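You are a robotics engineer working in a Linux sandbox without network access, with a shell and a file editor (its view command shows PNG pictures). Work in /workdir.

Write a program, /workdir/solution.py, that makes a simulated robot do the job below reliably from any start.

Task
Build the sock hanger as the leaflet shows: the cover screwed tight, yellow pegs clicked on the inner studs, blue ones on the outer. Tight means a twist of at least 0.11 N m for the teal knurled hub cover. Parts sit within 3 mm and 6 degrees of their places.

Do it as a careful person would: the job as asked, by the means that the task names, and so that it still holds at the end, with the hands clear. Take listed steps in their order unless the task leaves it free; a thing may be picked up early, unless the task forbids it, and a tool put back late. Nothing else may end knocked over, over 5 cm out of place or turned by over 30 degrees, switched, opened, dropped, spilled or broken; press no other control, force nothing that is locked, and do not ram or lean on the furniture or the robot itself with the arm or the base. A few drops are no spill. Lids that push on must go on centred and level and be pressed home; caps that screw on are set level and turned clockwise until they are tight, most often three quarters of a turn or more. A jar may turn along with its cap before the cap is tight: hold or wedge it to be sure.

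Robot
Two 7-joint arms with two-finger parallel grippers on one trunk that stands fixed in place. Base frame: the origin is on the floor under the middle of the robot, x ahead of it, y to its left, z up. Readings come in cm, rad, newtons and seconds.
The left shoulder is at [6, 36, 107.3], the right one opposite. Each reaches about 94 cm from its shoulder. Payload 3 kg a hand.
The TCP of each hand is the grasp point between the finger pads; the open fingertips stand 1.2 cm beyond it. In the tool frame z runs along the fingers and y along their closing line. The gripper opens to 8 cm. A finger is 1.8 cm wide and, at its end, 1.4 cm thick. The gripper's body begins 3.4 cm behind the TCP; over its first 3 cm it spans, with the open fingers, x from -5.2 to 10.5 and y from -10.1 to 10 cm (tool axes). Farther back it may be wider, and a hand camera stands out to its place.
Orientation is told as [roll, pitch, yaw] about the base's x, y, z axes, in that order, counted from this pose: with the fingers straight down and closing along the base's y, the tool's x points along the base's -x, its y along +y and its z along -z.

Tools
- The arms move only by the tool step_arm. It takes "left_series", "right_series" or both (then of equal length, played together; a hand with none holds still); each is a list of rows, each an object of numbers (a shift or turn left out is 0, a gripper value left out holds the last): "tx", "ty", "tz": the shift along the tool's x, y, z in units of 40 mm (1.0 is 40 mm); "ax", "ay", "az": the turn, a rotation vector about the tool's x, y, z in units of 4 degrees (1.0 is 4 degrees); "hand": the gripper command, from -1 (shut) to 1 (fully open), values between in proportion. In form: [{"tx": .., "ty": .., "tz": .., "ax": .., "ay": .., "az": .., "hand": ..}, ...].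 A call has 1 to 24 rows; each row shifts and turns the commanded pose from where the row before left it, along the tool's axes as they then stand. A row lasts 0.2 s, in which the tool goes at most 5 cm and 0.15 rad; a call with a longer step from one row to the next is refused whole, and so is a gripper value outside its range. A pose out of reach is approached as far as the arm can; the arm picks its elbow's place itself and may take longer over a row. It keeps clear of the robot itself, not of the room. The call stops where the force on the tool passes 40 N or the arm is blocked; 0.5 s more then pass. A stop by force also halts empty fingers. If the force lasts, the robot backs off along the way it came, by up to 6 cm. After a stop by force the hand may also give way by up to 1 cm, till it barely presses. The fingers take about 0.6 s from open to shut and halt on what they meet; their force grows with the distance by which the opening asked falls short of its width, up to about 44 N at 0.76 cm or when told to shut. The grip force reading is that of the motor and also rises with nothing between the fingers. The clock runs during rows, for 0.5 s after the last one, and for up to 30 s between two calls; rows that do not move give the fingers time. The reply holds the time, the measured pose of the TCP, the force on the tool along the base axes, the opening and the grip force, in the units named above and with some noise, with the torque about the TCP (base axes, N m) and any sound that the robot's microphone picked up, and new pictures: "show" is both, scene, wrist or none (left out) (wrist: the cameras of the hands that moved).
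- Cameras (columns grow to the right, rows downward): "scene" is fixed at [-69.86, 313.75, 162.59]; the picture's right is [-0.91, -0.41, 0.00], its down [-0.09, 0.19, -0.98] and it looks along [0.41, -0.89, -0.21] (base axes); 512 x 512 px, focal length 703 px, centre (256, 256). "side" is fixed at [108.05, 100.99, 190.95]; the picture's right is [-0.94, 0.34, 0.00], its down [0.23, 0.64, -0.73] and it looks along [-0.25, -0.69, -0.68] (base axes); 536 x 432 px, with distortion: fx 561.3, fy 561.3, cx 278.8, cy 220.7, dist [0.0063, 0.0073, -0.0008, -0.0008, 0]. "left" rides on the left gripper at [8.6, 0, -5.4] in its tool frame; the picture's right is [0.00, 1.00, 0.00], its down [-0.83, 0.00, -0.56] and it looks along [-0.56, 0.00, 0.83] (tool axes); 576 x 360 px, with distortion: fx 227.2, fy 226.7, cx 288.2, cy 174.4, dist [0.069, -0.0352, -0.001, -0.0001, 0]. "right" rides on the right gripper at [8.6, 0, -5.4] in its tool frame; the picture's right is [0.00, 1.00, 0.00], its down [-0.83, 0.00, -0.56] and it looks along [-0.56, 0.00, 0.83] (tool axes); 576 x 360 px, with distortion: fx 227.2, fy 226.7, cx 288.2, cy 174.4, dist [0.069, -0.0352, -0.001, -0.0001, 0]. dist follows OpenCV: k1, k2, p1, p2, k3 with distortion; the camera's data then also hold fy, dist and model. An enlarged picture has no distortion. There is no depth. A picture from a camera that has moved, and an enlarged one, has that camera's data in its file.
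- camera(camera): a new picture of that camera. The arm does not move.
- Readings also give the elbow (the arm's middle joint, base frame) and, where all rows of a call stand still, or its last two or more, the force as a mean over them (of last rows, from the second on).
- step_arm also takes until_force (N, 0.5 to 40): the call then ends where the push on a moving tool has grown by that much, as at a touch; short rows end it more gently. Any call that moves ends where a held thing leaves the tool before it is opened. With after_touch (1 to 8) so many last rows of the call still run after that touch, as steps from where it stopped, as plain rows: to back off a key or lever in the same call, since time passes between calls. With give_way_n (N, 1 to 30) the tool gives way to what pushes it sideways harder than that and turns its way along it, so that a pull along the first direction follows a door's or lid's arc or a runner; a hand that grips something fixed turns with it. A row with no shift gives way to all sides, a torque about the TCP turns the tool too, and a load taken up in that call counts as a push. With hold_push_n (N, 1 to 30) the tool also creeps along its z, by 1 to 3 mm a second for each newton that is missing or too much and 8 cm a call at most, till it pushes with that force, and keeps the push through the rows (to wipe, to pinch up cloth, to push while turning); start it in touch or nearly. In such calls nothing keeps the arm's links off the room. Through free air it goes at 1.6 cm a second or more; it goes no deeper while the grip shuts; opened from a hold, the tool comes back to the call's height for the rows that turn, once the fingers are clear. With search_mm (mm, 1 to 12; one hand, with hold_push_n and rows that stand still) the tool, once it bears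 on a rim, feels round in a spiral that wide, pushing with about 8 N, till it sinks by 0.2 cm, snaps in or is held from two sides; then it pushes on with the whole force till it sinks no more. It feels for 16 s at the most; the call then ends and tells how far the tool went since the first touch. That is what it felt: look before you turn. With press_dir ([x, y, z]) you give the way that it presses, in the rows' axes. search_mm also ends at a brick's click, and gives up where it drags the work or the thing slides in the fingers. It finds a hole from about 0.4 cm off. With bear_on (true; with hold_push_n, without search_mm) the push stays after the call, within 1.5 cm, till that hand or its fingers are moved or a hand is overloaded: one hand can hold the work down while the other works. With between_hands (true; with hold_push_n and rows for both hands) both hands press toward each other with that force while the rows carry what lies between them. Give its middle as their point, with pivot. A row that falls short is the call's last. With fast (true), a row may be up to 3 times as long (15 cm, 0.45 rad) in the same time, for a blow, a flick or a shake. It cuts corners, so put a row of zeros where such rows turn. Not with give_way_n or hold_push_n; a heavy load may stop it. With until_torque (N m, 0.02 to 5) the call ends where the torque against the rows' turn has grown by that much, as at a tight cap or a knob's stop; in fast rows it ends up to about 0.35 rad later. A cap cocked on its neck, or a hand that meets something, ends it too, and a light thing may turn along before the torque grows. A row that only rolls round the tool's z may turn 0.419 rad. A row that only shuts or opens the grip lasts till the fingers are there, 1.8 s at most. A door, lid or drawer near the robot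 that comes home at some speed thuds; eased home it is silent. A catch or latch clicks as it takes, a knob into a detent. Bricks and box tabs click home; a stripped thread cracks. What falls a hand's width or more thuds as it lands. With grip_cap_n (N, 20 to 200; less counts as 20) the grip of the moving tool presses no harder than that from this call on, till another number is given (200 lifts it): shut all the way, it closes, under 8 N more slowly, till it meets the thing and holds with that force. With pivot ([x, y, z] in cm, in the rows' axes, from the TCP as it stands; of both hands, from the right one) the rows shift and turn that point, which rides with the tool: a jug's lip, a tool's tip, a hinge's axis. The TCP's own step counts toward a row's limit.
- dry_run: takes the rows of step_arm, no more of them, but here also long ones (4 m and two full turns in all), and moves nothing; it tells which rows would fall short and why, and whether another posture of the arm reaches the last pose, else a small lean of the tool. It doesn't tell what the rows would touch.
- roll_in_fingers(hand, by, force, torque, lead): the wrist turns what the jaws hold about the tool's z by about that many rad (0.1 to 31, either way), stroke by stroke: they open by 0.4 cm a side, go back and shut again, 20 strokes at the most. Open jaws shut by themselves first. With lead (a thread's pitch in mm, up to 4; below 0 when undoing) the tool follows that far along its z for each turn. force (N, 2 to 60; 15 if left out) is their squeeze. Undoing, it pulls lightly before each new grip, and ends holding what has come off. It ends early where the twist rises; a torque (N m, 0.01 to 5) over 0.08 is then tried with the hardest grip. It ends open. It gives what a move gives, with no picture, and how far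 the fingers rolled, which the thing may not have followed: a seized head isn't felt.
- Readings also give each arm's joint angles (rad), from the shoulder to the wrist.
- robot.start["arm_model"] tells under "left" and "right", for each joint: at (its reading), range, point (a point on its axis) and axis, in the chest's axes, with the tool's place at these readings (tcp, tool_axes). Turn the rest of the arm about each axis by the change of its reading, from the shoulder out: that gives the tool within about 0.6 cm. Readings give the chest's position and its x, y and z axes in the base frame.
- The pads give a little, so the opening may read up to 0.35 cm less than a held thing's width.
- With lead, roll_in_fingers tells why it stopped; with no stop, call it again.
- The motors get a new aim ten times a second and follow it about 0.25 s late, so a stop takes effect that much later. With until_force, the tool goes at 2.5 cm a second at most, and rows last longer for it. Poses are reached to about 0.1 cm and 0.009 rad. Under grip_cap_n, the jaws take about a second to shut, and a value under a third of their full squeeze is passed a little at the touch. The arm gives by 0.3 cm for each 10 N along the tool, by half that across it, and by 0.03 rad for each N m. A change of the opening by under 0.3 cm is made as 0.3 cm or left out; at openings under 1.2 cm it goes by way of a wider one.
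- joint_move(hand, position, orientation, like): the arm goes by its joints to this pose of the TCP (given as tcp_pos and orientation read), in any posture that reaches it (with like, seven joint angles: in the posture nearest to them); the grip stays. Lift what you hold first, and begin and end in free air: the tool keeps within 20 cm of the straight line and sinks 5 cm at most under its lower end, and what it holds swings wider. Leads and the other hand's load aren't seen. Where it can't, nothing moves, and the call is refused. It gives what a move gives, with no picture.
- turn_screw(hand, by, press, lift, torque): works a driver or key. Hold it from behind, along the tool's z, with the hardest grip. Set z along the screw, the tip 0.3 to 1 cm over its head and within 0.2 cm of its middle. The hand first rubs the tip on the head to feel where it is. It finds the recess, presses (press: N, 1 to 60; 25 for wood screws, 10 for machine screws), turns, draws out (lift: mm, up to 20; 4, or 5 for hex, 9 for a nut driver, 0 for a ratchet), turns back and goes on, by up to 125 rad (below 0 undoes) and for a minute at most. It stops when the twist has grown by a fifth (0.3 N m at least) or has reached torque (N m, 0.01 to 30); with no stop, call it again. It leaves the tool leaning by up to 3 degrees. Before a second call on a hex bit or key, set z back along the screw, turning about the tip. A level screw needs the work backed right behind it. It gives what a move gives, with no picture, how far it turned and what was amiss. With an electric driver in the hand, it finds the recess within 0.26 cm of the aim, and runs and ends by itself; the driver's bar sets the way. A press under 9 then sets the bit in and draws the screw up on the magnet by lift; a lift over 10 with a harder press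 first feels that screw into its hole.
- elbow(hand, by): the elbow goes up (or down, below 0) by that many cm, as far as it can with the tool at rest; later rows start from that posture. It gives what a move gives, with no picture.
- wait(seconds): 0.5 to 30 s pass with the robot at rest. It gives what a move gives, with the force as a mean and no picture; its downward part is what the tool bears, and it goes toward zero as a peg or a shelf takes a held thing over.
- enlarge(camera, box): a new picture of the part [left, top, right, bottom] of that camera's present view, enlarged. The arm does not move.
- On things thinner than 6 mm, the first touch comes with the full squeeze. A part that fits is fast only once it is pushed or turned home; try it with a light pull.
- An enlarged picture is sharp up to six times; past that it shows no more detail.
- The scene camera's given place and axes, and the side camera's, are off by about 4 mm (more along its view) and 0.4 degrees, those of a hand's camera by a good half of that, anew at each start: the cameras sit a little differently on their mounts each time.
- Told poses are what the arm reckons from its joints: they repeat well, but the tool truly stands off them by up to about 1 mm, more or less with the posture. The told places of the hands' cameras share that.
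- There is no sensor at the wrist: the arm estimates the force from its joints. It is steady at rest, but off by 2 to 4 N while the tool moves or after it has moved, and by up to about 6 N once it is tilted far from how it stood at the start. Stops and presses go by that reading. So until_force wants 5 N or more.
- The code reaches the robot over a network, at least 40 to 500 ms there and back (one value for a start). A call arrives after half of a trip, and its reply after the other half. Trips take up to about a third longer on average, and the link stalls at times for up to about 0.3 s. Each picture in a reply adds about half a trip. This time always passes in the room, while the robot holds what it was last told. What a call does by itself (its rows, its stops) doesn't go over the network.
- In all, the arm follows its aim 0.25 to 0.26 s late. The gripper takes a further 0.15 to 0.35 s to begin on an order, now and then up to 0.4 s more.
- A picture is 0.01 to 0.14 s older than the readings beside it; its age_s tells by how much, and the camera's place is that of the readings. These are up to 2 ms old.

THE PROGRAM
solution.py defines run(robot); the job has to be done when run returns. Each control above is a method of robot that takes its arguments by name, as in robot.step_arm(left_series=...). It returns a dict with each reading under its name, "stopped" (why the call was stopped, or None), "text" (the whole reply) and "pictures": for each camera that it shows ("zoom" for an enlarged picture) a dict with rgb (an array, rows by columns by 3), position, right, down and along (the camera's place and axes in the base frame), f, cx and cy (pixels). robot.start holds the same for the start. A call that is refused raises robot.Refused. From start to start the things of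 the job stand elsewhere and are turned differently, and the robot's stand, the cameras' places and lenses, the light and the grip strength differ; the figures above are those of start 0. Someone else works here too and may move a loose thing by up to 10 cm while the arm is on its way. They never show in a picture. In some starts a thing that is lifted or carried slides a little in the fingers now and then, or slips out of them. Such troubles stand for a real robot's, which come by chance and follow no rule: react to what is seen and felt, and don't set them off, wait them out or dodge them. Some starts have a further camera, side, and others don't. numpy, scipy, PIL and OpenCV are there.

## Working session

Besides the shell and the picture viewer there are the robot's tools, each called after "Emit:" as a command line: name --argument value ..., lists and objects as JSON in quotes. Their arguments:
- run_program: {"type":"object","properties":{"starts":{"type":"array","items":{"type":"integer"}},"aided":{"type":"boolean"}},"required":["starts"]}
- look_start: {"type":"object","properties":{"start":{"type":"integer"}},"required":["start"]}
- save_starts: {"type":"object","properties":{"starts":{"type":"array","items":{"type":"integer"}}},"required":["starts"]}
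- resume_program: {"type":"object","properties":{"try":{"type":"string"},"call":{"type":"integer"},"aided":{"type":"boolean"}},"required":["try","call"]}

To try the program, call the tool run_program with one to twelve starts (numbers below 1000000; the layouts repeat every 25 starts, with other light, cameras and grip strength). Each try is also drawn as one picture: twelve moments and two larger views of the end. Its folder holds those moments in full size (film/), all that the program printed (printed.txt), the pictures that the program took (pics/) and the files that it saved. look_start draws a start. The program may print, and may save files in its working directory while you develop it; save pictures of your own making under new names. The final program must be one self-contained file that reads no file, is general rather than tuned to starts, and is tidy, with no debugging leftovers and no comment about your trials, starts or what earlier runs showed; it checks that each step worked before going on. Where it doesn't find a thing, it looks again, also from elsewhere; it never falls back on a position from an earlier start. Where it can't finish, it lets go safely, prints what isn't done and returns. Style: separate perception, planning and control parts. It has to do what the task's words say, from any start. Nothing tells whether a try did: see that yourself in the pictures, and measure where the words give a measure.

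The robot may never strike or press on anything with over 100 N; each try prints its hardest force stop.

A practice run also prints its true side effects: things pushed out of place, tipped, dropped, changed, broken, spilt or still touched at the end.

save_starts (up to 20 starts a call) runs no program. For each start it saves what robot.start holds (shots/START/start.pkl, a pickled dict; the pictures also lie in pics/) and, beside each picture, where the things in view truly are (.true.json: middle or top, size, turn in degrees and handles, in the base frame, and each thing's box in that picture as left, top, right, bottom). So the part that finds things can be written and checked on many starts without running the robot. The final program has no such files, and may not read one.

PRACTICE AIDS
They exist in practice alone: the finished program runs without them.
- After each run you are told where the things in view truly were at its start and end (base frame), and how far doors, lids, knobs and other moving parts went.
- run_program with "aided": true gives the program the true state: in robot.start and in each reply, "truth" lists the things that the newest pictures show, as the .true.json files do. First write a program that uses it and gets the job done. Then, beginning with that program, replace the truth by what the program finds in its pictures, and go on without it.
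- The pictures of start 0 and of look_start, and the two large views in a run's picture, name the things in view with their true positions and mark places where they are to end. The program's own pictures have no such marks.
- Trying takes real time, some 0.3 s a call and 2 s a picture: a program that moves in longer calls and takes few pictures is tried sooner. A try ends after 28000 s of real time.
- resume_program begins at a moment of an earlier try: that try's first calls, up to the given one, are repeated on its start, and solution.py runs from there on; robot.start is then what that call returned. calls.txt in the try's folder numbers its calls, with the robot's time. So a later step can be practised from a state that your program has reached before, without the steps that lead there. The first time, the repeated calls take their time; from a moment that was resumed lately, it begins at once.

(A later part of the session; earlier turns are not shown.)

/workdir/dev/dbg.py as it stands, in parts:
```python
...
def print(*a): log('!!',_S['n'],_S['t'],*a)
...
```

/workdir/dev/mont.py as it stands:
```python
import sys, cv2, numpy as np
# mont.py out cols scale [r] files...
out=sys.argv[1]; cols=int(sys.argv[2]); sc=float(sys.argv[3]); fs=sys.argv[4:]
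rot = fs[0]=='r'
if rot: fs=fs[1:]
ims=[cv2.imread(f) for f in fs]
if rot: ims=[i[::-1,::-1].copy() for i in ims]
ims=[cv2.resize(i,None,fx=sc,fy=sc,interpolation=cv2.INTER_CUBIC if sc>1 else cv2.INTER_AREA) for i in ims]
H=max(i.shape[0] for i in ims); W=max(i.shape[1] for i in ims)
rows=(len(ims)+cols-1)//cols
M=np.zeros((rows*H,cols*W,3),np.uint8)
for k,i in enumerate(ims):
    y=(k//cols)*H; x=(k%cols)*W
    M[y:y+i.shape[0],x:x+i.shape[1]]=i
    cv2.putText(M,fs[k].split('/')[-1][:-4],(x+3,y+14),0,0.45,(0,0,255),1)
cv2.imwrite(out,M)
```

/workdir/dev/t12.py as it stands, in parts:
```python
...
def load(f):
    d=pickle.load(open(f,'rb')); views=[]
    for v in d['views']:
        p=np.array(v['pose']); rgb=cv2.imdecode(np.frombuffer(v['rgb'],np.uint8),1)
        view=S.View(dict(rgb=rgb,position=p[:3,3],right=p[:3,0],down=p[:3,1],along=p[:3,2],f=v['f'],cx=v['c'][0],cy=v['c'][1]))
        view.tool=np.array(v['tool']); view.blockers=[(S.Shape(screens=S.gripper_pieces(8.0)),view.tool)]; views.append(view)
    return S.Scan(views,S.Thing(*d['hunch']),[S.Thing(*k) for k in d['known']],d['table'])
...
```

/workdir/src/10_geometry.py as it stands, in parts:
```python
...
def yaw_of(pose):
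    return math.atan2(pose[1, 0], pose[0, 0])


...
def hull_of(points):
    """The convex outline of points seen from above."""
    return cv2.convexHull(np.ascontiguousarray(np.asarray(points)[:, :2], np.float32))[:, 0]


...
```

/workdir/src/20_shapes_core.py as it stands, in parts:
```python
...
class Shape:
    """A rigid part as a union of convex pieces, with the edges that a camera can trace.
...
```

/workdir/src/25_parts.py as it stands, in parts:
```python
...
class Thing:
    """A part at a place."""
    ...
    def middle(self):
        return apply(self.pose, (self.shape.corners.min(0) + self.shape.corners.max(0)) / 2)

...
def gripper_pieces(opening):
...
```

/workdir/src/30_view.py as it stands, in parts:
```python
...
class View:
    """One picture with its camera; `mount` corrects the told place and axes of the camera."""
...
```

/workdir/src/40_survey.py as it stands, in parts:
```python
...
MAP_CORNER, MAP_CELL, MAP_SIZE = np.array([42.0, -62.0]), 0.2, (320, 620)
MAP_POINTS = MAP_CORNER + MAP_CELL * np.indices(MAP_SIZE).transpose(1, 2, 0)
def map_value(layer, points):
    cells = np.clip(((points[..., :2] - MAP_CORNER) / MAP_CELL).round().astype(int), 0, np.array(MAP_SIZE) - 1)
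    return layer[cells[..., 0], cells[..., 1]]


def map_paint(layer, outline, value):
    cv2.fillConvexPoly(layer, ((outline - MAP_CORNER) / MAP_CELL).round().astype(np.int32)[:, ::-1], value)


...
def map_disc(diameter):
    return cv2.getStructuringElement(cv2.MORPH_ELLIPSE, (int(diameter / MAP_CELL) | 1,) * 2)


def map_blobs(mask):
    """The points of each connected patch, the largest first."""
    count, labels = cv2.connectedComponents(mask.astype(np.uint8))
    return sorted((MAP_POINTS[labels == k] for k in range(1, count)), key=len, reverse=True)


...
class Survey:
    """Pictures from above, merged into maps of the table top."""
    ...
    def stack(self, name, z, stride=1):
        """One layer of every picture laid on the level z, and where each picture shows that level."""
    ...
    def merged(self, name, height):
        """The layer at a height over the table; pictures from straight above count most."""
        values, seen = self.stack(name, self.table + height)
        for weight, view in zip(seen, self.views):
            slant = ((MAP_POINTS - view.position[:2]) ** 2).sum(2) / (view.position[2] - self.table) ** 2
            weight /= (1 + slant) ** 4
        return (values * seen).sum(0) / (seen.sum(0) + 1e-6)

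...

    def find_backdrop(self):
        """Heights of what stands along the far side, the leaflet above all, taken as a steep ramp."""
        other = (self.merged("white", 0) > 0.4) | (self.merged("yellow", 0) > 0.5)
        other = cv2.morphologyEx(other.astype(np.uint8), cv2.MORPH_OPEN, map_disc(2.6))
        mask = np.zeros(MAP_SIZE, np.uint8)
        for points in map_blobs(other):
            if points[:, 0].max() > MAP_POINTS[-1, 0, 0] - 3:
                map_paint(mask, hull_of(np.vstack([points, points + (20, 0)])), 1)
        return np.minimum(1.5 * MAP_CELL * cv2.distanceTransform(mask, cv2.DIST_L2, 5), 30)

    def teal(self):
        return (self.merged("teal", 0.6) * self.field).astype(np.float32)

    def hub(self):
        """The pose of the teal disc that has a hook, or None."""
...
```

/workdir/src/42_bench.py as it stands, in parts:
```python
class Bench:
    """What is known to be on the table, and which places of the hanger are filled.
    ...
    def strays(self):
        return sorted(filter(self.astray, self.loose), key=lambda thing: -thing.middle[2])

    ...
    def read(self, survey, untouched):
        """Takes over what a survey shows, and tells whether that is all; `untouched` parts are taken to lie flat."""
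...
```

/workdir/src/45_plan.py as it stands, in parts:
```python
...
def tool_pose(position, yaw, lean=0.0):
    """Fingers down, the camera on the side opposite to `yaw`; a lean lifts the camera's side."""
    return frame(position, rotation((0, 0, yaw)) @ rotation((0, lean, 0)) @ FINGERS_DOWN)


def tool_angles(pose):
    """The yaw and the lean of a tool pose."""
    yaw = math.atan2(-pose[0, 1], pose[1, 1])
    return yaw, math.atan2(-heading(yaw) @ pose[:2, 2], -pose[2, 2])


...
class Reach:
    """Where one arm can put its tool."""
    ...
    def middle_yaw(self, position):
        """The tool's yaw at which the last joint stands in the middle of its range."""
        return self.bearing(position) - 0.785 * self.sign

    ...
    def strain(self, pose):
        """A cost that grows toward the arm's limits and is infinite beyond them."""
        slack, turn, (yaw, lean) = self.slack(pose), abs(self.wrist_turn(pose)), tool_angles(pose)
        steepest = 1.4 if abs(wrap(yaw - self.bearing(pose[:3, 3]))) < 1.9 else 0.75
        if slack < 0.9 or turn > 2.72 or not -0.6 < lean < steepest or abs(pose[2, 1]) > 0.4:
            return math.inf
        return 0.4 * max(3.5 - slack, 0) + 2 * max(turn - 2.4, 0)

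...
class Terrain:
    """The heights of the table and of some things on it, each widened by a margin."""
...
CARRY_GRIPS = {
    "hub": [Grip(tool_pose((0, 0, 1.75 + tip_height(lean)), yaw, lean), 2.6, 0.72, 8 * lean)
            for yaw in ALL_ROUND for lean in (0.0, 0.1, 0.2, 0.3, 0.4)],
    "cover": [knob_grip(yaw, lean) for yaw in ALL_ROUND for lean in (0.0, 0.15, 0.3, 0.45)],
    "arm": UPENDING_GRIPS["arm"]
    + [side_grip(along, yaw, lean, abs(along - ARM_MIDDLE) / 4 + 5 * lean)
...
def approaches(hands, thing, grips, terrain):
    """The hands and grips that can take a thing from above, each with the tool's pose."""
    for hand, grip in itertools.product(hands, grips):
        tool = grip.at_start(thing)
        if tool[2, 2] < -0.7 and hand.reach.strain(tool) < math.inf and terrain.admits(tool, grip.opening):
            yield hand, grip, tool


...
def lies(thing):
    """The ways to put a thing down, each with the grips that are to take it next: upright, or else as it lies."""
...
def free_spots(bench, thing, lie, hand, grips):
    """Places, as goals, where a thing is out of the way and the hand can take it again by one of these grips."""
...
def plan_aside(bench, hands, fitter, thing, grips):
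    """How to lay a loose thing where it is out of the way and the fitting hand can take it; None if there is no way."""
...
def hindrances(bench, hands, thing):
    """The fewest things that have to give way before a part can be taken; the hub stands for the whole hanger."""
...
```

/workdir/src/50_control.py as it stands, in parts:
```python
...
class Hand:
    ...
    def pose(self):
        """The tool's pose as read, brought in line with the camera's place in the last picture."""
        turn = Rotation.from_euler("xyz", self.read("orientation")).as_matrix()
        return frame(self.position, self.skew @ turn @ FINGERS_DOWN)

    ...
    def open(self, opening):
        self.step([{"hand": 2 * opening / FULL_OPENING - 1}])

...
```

View /tmp/m.png

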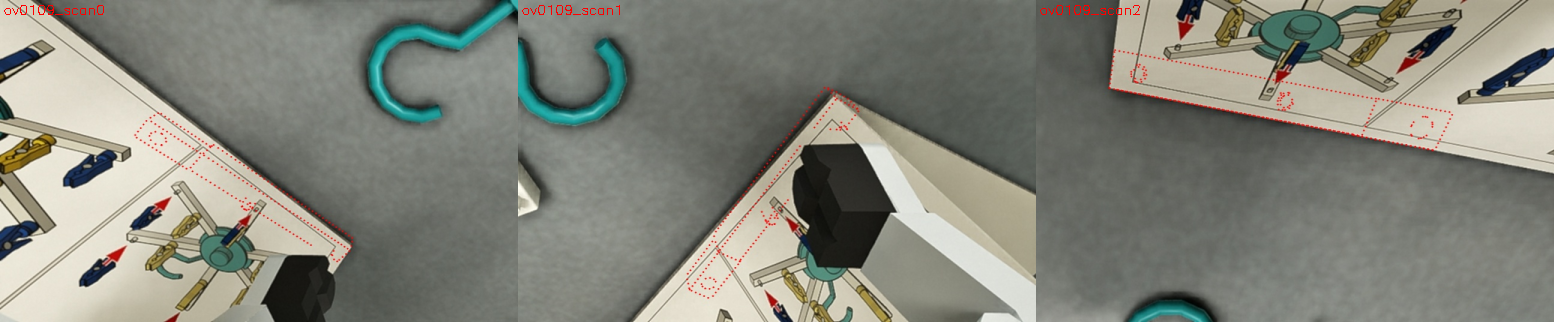

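```bash
cd /workdir; cat > dev/off.py <<'E'
"""offline helpers for survey/bench pickles"""
import sys,glob,pickle,time,types
src=''.join(open(f).read() for f in sorted(glob.glob('/workdir/src/*.py')))
S=types.ModuleType('S'); exec(compile(src,'/tmp/S.py','exec'),S.__dict__); open('/tmp/S.py','w').write(src)
import numpy as np, cv2, math, collections
np.set_printoptions(precision=2,suppress=True,linewidth=200)
def unpack(v):
    p=np.array(v['pose']); rgb=cv2.imdecode(np.frombuffer(v['rgb'],np.uint8),1)
    d=dict(rgb=rgb,position=p[:3,3],right=p[:3,0],down=p[:3,1],along=p[:3,2],f=v['f'][0],fy=v['f'][1],cx=v['c'][0],cy=v['c'][1])
    if v['dist'] is not None: d['dist']=v['dist']
    view=S.View(d); view.tool=np.array(v['tool']); view.blockers=[(S.Shape(screens=S.gripper_pieces(8.0)),view.tool)]; return view
def bench_of(d):
    b=S.Bench(); A=np.array; T=lambda L:[S.Thing(k,A(p)) for k,p in L]
    b.table=d['table']; b.hub=d['hub'] and S.Thing('hub',A(d['hub'])); b.board=d['board'] and S.Thing('board',A(d['board']))
    b.site=None if d['site'] is None else A(d['site']); b.loose=T(d['loose']); b.hunches=T(d['hunches']); b.filled=set(map(tuple,d['filled'])); b.skews=list(d['skews']); b.doubts=[A(x) for x in d['doubts']]
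    b.top=None if d['top'] is None else np.float32(d['top'])
    b.backdrop=None if d['backdrop'] is None else np.float32(cv2.imdecode(np.frombuffer(d['backdrop'],np.uint8),0))/8
    return b
def survey_of(f):
    d=pickle.load(open(f,'rb')); b=bench_of(d['bench']); return S.Survey([unpack(v) for v in d['views']],b.table),b,d['untouched']
class FakeHand:
    def __init__(s,side):
        s.side=side; g=1 if side=='left' else -1; s.reach=S.Reach(np.array([6,36*g,107.3])); s.misgivings=collections.Counter()
        s.pose=S.tool_pose((58,64*g,102),s.reach.middle_yaw((58,64*g))-0.6*g)
hands=(FakeHand('left'),FakeHand('right'))
def desc(t): return f"{t.kind[0]}{np.array([*t.middle[:2],math.degrees(S.yaw_of(t.pose))]).round(1)}"+('' if t.upright else f"(z{t.middle[2]:.1f} up{t.pose[2,:3].round(2)})")
def ortho(sv,h=0.0):
    for v,l in zip(sv.views,sv.layers):
        for k in range(3): l['rgb%d'%k]=np.float32(v.rgb[...,k])
    return np.dstack([sv.merged('rgb%d'%k,h) for k in (2,1,0)]).astype(np.uint8)
E
cat > dev/t14.py <<'E'
from off import *
ims=[]
for f in sys.argv[1:]:
    sv,b,u=survey_of(f); im=ortho(sv)
    cs,_=cv2.findContours(np.uint8(sv.backdrop>0),cv2.RETR_EXTERNAL,cv2.CHAIN_APPROX_NONE); cv2.drawContours(im,cs,-1,(0,0,255),1)
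    w=np.uint8(np.clip(sv.merged('white',0)*255/1.0,0,255)); g=np.uint8(sv.merged('grey',0)*255)
    im=np.ascontiguousarray(np.hstack([im,cv2.cvtColor(w,cv2.COLOR_GRAY2BGR),cv2.cvtColor(g,cv2.COLOR_GRAY2BGR)])[::-1][:170]); cv2.putText(im,f[-26:],(5,160),0,0.5,(0,255,255),1); ims.append(im)
cv2.imwrite('/tmp/m.png',np.vstack(ims))
E
grep -h "STOCK" runs/02[34]*/log.txt | awk '{for(i=1;i<=NF;i++) if($i=="backdrop") printf "%s ", substr($(i+1),1,5)}'; echo; ls runs/024_start408/survey*; for s in 406 408 409 410 411 412 413 414 415; do ls runs/024_start$s/survey*.pkl | head -1; done | xargs python3 dev/t14.py
```

```text
98.4 98.0 97.80 97.80 100.2 100.4 100.6 100.4 100.2 99.4 98.80 98.80 98.80 98.80 98.80 98.80 98.80 98.80 98.80 96.6 100.4 100.2 100.2 100.2 100.2 100.2 99.0 101.0 100.8 100.8 102.6 99.2 98.80 98.80 98.6 98.6 97.80 97.2 97.2 97.2 104.0 97.2 103.8 97.0 97.0 98.80 98.4 98.4 98.80 100.6 98.2 98.4 98.4 98.2 102.6 100.2 100.2 102.8 100.2 100.2 100.2 100.2 100.2 100.2 104.6 104.6 None 104.2 104.4 104.6 104.6 None 104.6 104.4 104.6 104.4 97.6 97.4 97.4 97.4 97.4 97.4 97.4 99.80 99.80 99.6 99.80 99.6 99.6 99.6 99.80 99.80 98.6 98.0 97.80 97.6 97.80 97.80 97.80 96.4 96.0 95.80 95.80 95.80 95.80 96.0 95.80 95.80 103.2 103.0 102.8 102.8 100.8 103.0 103.0 100.4 104.2 101.2 100.8 93.4 93.2 93.2 93.2 101.4 93.2 93.2 101.6 93.2 98.0 97.80 97.80 97.80 97.80 97.6 97.6 97.80 97.6 97.6 97.80 97.80 97.80 97.80 97.80 97.80 97.80 97.80 97.80 97.80 97.80 97.80 97.80 97.80 97.80 97.80 97.80 97.80 97.80 97.80 
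runs/024_start408/survey0010.pkl
runs/024_start408/survey0039.pkl
runs/024_start408/survey0102.pkl
runs/024_start408/survey0140.pkl
runs/024_start408/survey0343.pkl
runs/024_start408/survey0402.pkl
runs/024_start408/survey0527.pkl
runs/024_start408/survey0566.pkl
runs/024_start408/survey0659.pkl
runs/024_start408/survey0697.pkl
runs/024_start408/survey0740.pkl
runs/024_start408/survey0815.pkl
runs/024_start408/survey0859.pkl
runs/024_start408/survey0903.pkl
runs/024_start408/survey0947.pkl
runs/024_start408/survey0991.pkl
runs/024_start408/survey1035.pkl
runs/024_start408/survey1079.pkl
runs/024_start408/survey1123.pkl
runs/024_start408/survey1167.pkl
runs/024_start408/survey1211.pkl
runs/024_start408/survey1255.pkl
```

View /tmp/m.png

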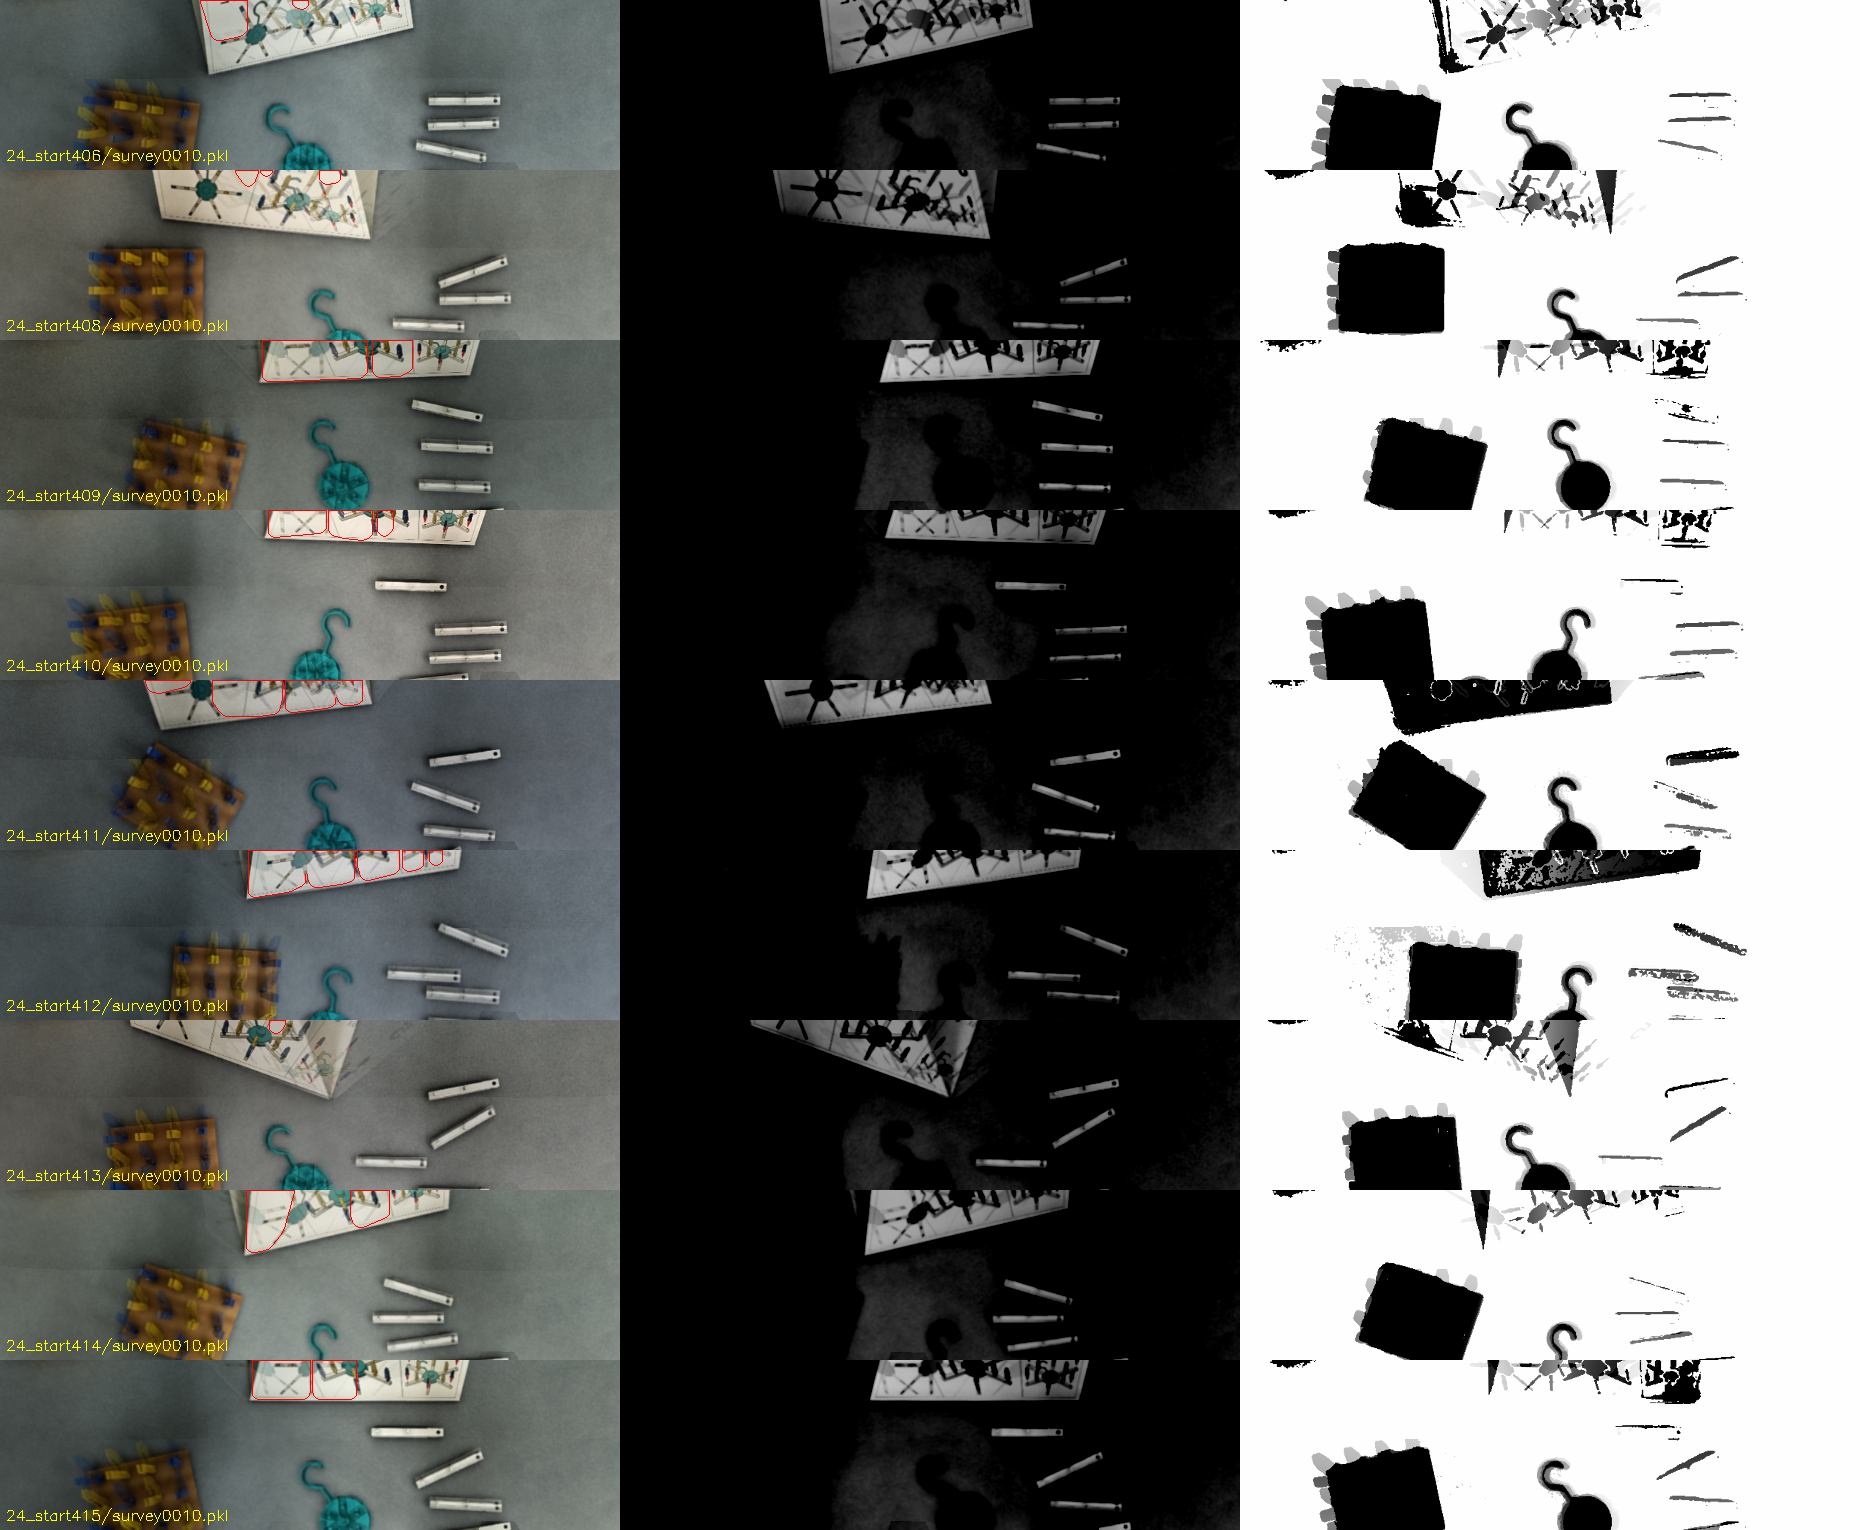

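```bash
cd /workdir; python3 - <<'E'
p='src/40_survey.py'; s=open(p).read()
a=s.index('    def find_backdrop(self):'); b=s.index('    def teal(self):')
s=s[:a]+'''    def find_backdrop(self):
        """Heights of what stands along the far side, the leaflet above all, taken as a steep ramp."""
        light = (self.merged("white", 0) > 0.4) | (self.merged("yellow", 0) > 0.5)
        labels = cv2.connectedComponents((~light).astype(np.uint8), connectivity=4)[1]
        other = labels != np.bincount(labels[~light]).argmax()
        other = cv2.morphologyEx(other.astype(np.uint8), cv2.MORPH_OPEN, map_disc(2.6))
        mask = np.zeros(MAP_SIZE, np.uint8)
        for points in map_blobs(other):
            if points[:, 0].max() > MAP_POINTS[-1, 0, 0] - 3:
                map_paint(mask, hull_of(np.vstack([points, points + (20, 0)])), 1)
        mask = cv2.dilate(mask, map_disc(1.0))
        return np.minimum(1.5 * MAP_CELL * cv2.distanceTransform(mask, cv2.DIST_L2, 5), 30)

'''+s[b:]
open(p,'w').write(s)
E
cat > dev/t14.py <<'E'
from off import *
ims=[]
for f in sys.argv[1:]:
    sv,b,u=survey_of(f); im=ortho(sv)
    cs,_=cv2.findContours(np.uint8(sv.backdrop>0),cv2.RETR_EXTERNAL,cv2.CHAIN_APPROX_NONE); cv2.drawContours(im,cs,-1,(0,0,255),1)
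    im=np.ascontiguousarray(im[::-1][:130]); cv2.putText(im,f[-26:]+' %d'%len(sv.views),(5,120),0,0.5,(0,255,255),1); ims.append(im)
while len(ims)%3: ims.append(ims[0]*0)
cv2.imwrite('/tmp/m.png',np.vstack([np.hstack(ims[k:k+3]) for k in range(0,len(ims),3)]))
E
(for s in 406 407 408 409 410 411 412 413 414 415; do ls runs/024_start$s/survey*.pkl | head -1;  ls runs/024_start$s/survey*.pkl | tail -1; ls runs/024_start$s/survey*.pkl | head -5 | tail -1; done) | xargs python3 dev/t14.py
```

```text
(no output)
```

View /tmp/m.png

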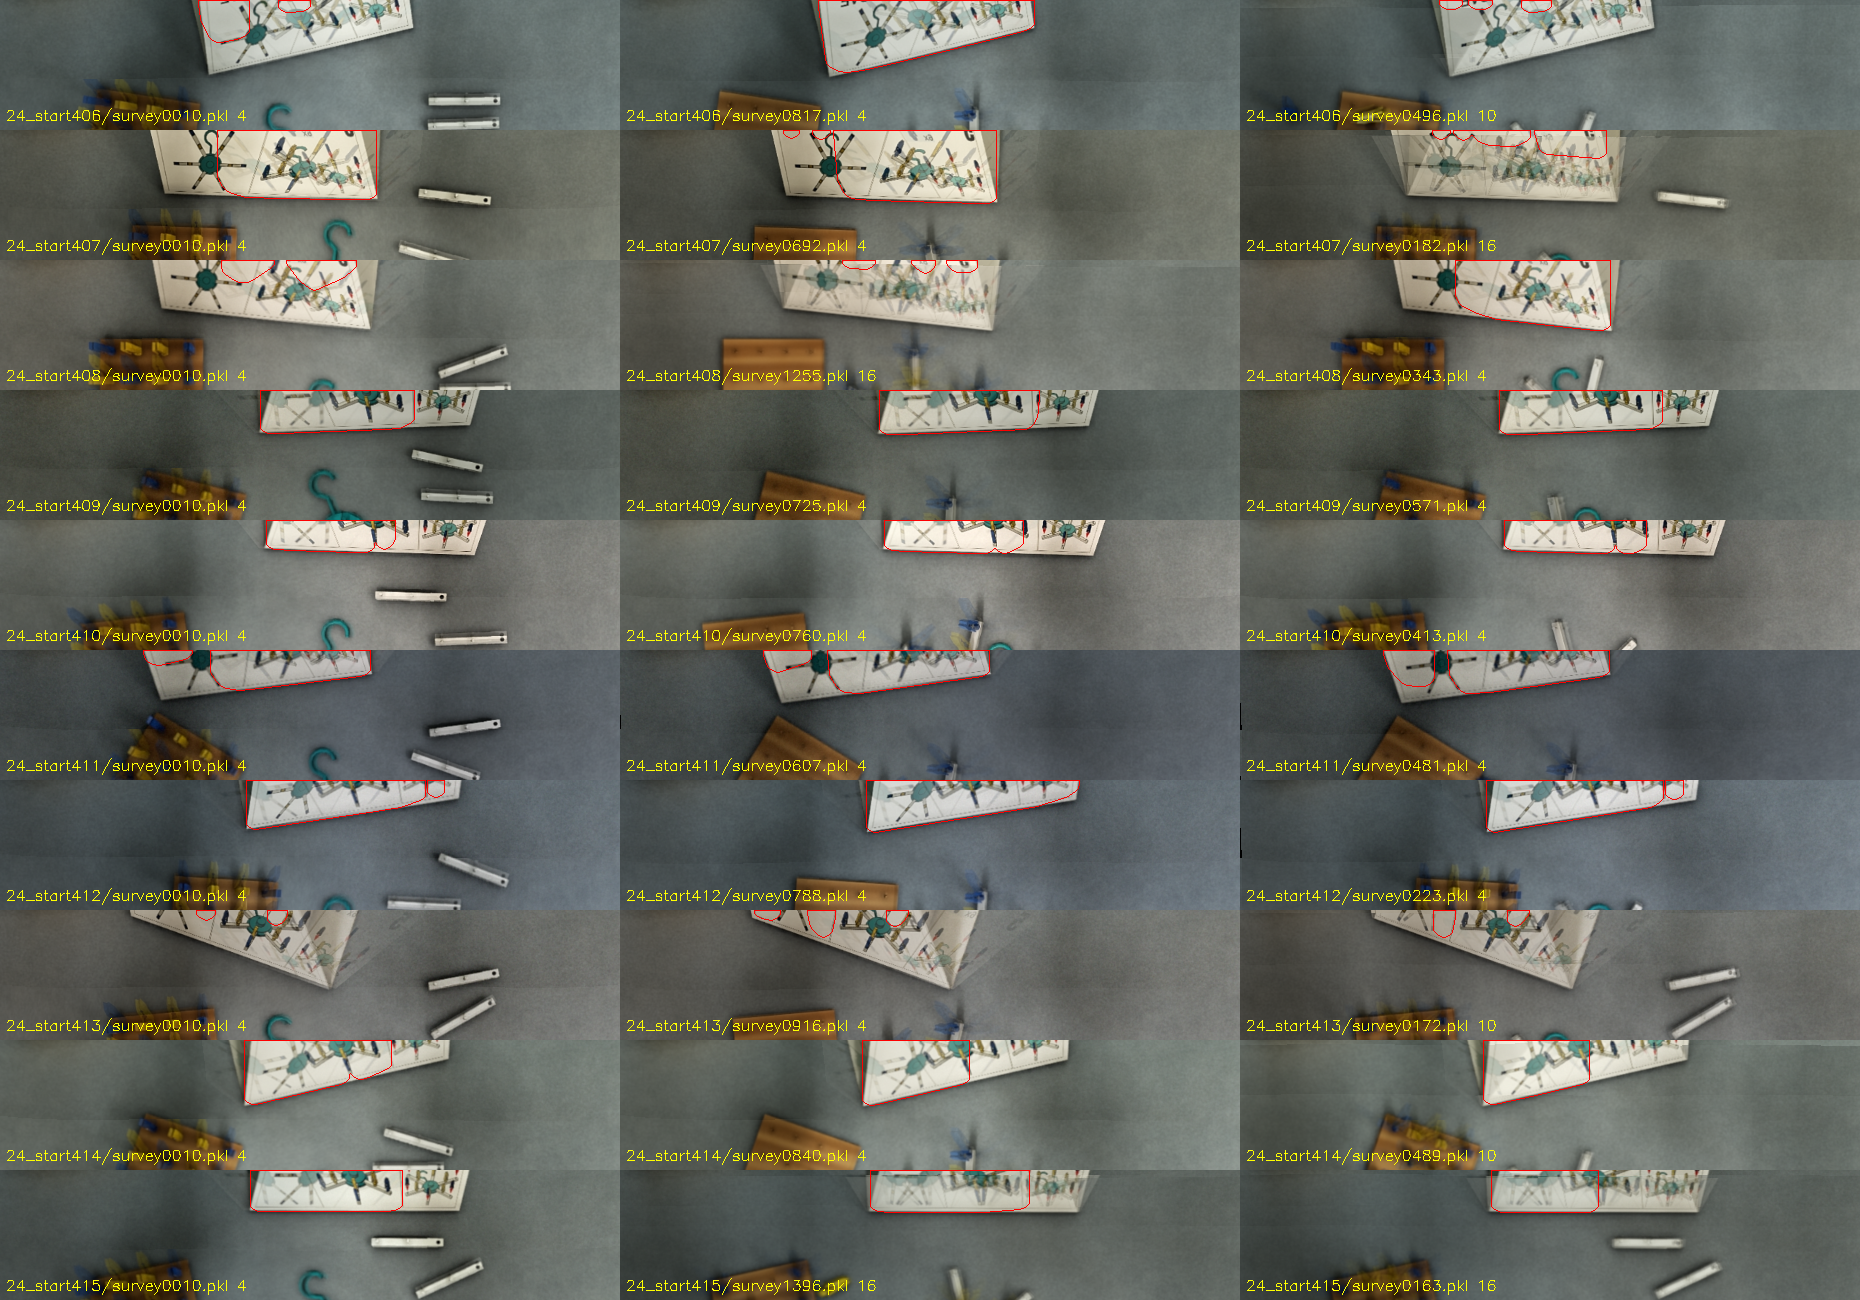

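```bash
cd /workdir; ls; ls shots 2>/dev/null | tr '\n' ' '; python3 - <<'E'
import json,glob,collections,re
c=collections.Counter()
for f in glob.glob('/workdir/shots/*/pics/*.true.json'):
    d=json.load(open(f)); d=d if isinstance(d,list) else d.get('things',d)
    for t in d: c[re.sub(r'\d+','',t['name'])]+=1
print(c)
E
python3 dev/mont.py /tmp/m.png 4 0.8 $(ls shots/*/pics/*side.png | head -12)
```

```text
__pycache__
bak
dev
log.txt
m0.png
m1.png
m2.png
pics
runs
shots
solution.py
src
start0
0 1 10 11 12 13 14 15 16 17 18 19 2 20 21 22 23 24 3 4 5 6 7 8 9 Counter({'white hanger arm': 600, 'yellow hanger peg': 600, 'blue hanger peg': 200, 'teal hanger hub': 100, 'teal knurled hub cover': 100})
```

View /tmp/m.png

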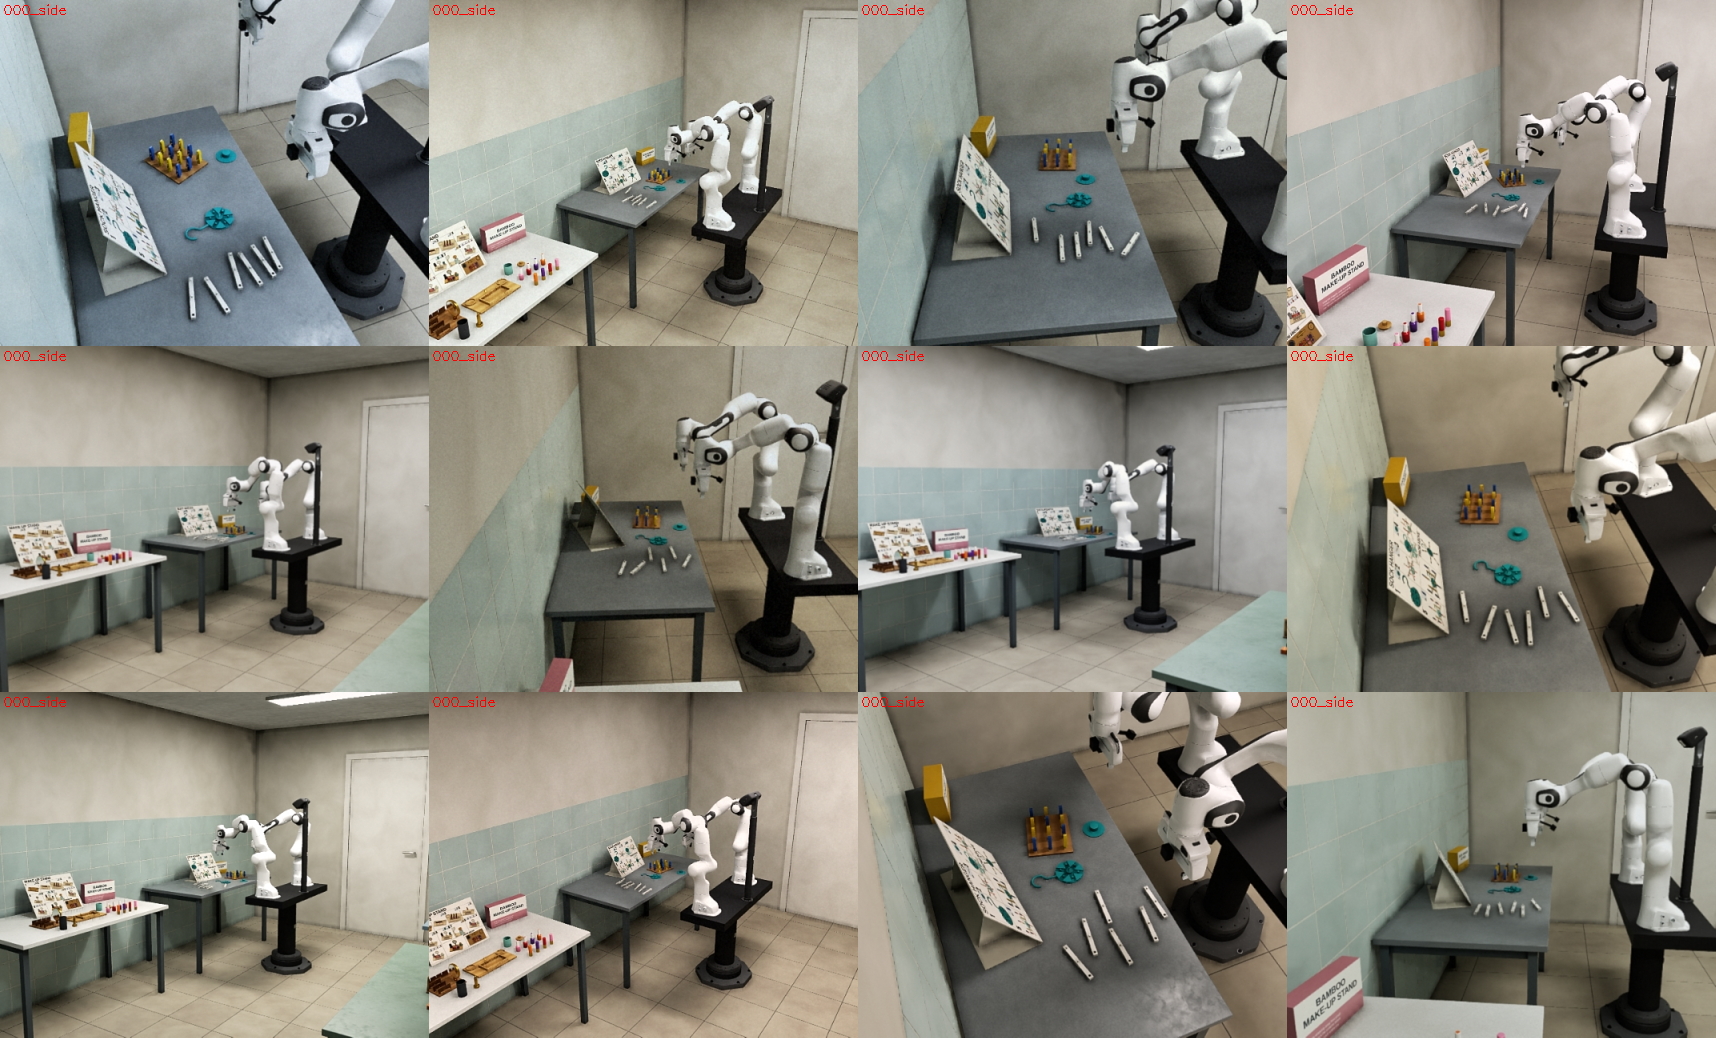

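```bash
cd /workdir; python3 - <<'E'
p='src/40_survey.py'; s=open(p).read()
a=s.index('    def find_backdrop(self):'); b=s.index('    def teal(self):')
s=s[:a]+'''    def find_backdrop(self):
        """Heights of what stands along the far side, taken as a steep ramp: the white leaflet, and all beyond reach."""
        beyond = np.cumsum(np.clip(self.merged("white", 0), 0, 0.45)[::-1] - 0.2, axis=0)[::-1]
        ys, far = MAP_POINTS[0, :, 1], MAP_POINTS[-1, 0, 0]
        mask, best = (MAP_POINTS[..., 0] > far - 3).astype(np.uint8), (0.0, None)
        for x, slope in itertools.product(np.arange(85.0, far, 0.3), np.arange(-0.5, 0.51, 0.02)):
            foot = np.stack([x + slope * ys, ys], 1)
            sums = np.cumsum(map_value(beyond, foot))
            last = (sums - np.minimum.accumulate(sums)).argmax()
            first = sums[:last + 1].argmin()
            if sums[last] - sums[first] > best[0]:
                best = (sums[last] - sums[first], foot[[first, last]])
        if best[0]:
            map_paint(mask, hull_of(np.vstack([best[1], best[1] + ((20, -8), (20, 8))])), 1)
        return np.minimum(1.5 * MAP_CELL * cv2.distanceTransform(cv2.dilate(mask, map_disc(2.0)), cv2.DIST_L2, 5), 30)

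'''+s[b:]
open(p,'w').write(s)
E
(for s in 406 407 408 409 410 411 412 413 414 415; do ls runs/024_start$s/survey*.pkl | head -1;  ls runs/024_start$s/survey*.pkl | tail -1; ls runs/024_start$s/survey*.pkl | head -5 | tail -1; done) | xargs python3 dev/t14.py
```

```text
(no output)
```

View /tmp/m.png

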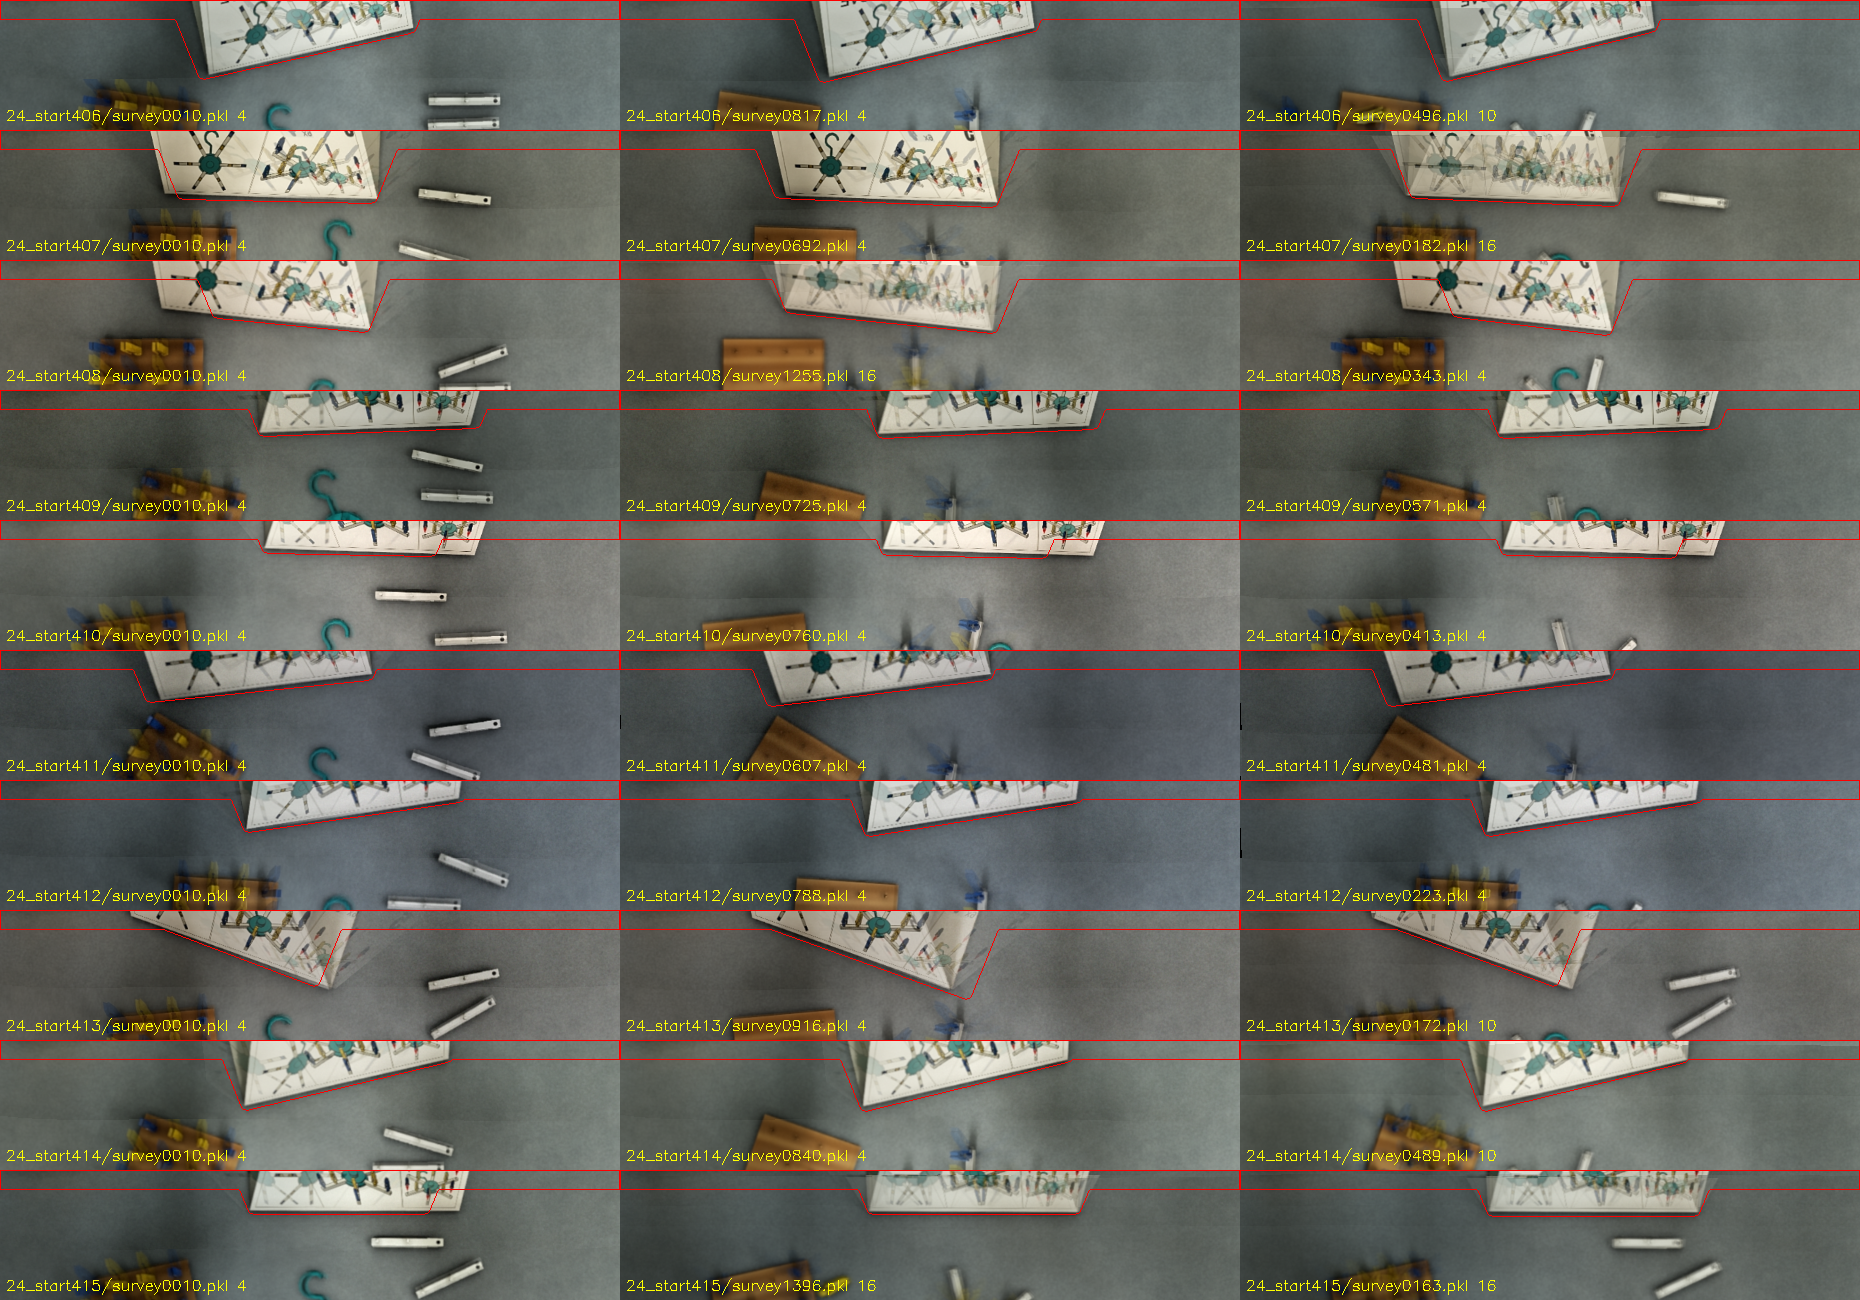

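```bash
cd /workdir; python3 - <<'E'
p='src/40_survey.py'; s=open(p).read()
s=s.replace('''        beyond = np.cumsum(np.clip(self.merged("white", 0), 0, 0.45)[::-1] - 0.2, axis=0)[::-1]
''','''        white = cv2.morphologyEx(np.clip(self.merged("white", 0), 0, 0.45), cv2.MORPH_CLOSE, map_disc(4.0))
        beyond = np.cumsum(white[::-1] - 0.24, axis=0)[::-1]
''')
open(p,'w').write(s)
E
(for s in 406 407 408 409 410 411 412 413 414 415; do ls runs/024_start$s/survey*.pkl | head -1;  ls runs/024_start$s/survey*.pkl | tail -1; ls runs/024_start$s/survey*.pkl | head -5 | tail -1; done) | xargs python3 dev/t14.py; python3 dev/mont.py /tmp/m.png 1 0.7 /tmp/m.png
cat > dev/t15.py <<'E'
from off import *
b=bench_of(pickle.load(open(sys.argv[1],'rb')))
print([desc(t) for t in b.loose])
for t in b.strays():
    print(desc(t))
    for name,things in (('none',[]),('board',[b.board]),('all',b.things(t))):
        T=S.Terrain(b,things,0.2); A=list(S.approaches(hands,t,S.CARRY_GRIPS[t.kind],T)); print(name,len(A))
    for h,g,tool in A: print('   ',h.side,np.array(S.tool_angles(tool)),g.pose[:3,3],g.width,round(h.reach.strain(tool),2))
    t0=time.time(); print('hind',[desc(x) for x in S.hindrances(b,hands,t)])
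    p=S.plan_aside(b,hands,hands[t.kind!='arm'],t,S.CARRY_GRIPS[t.kind]); print(p and (p.hand.side,p.cost,desc(S.Thing(t.kind,p.goal))),time.time()-t0)
    for lie,ng in S.lies(t): print(len(list(S.itertools.islice(S.free_spots(b,t,lie,hands[t.kind!='arm'],ng),200))))
E
python3 dev/t15.py runs/024_start415/bench0670.pkl; python3 dev/t15.py runs/024_start408/bench0747.pkl
```

```text
['b[ 81.6 -41.2  77.8]', 'b[ 70.8 -38.9  77.8]', 'b[ 77.2 -35.1  77.8]', 'b[ 72.9 -29.1  77.8]', 'b[ 84.7 -26.5  77.8]', 'b[ 79.4 -25.4  77.8]', 'y[ 82.4 -19.2 153.6](z74.7 up[-0.01  1.   -0.01])']
y[ 82.4 -19.2 153.6](z74.7 up[-0.01  1.   -0.01])
none 13
board 0
all 0
hind []
None 0.018900632858276367
200
200
['b[ 63.   18.5 -73.6](z76.1 up[0.11 0.88 0.46])']
b[ 63.   18.5 -73.6](z76.1 up[0.11 0.88 0.46])
none 12
board 12
all 0
hind ['h[68.1  7.5 59.1]']
None 0.018071651458740234
200
200
```

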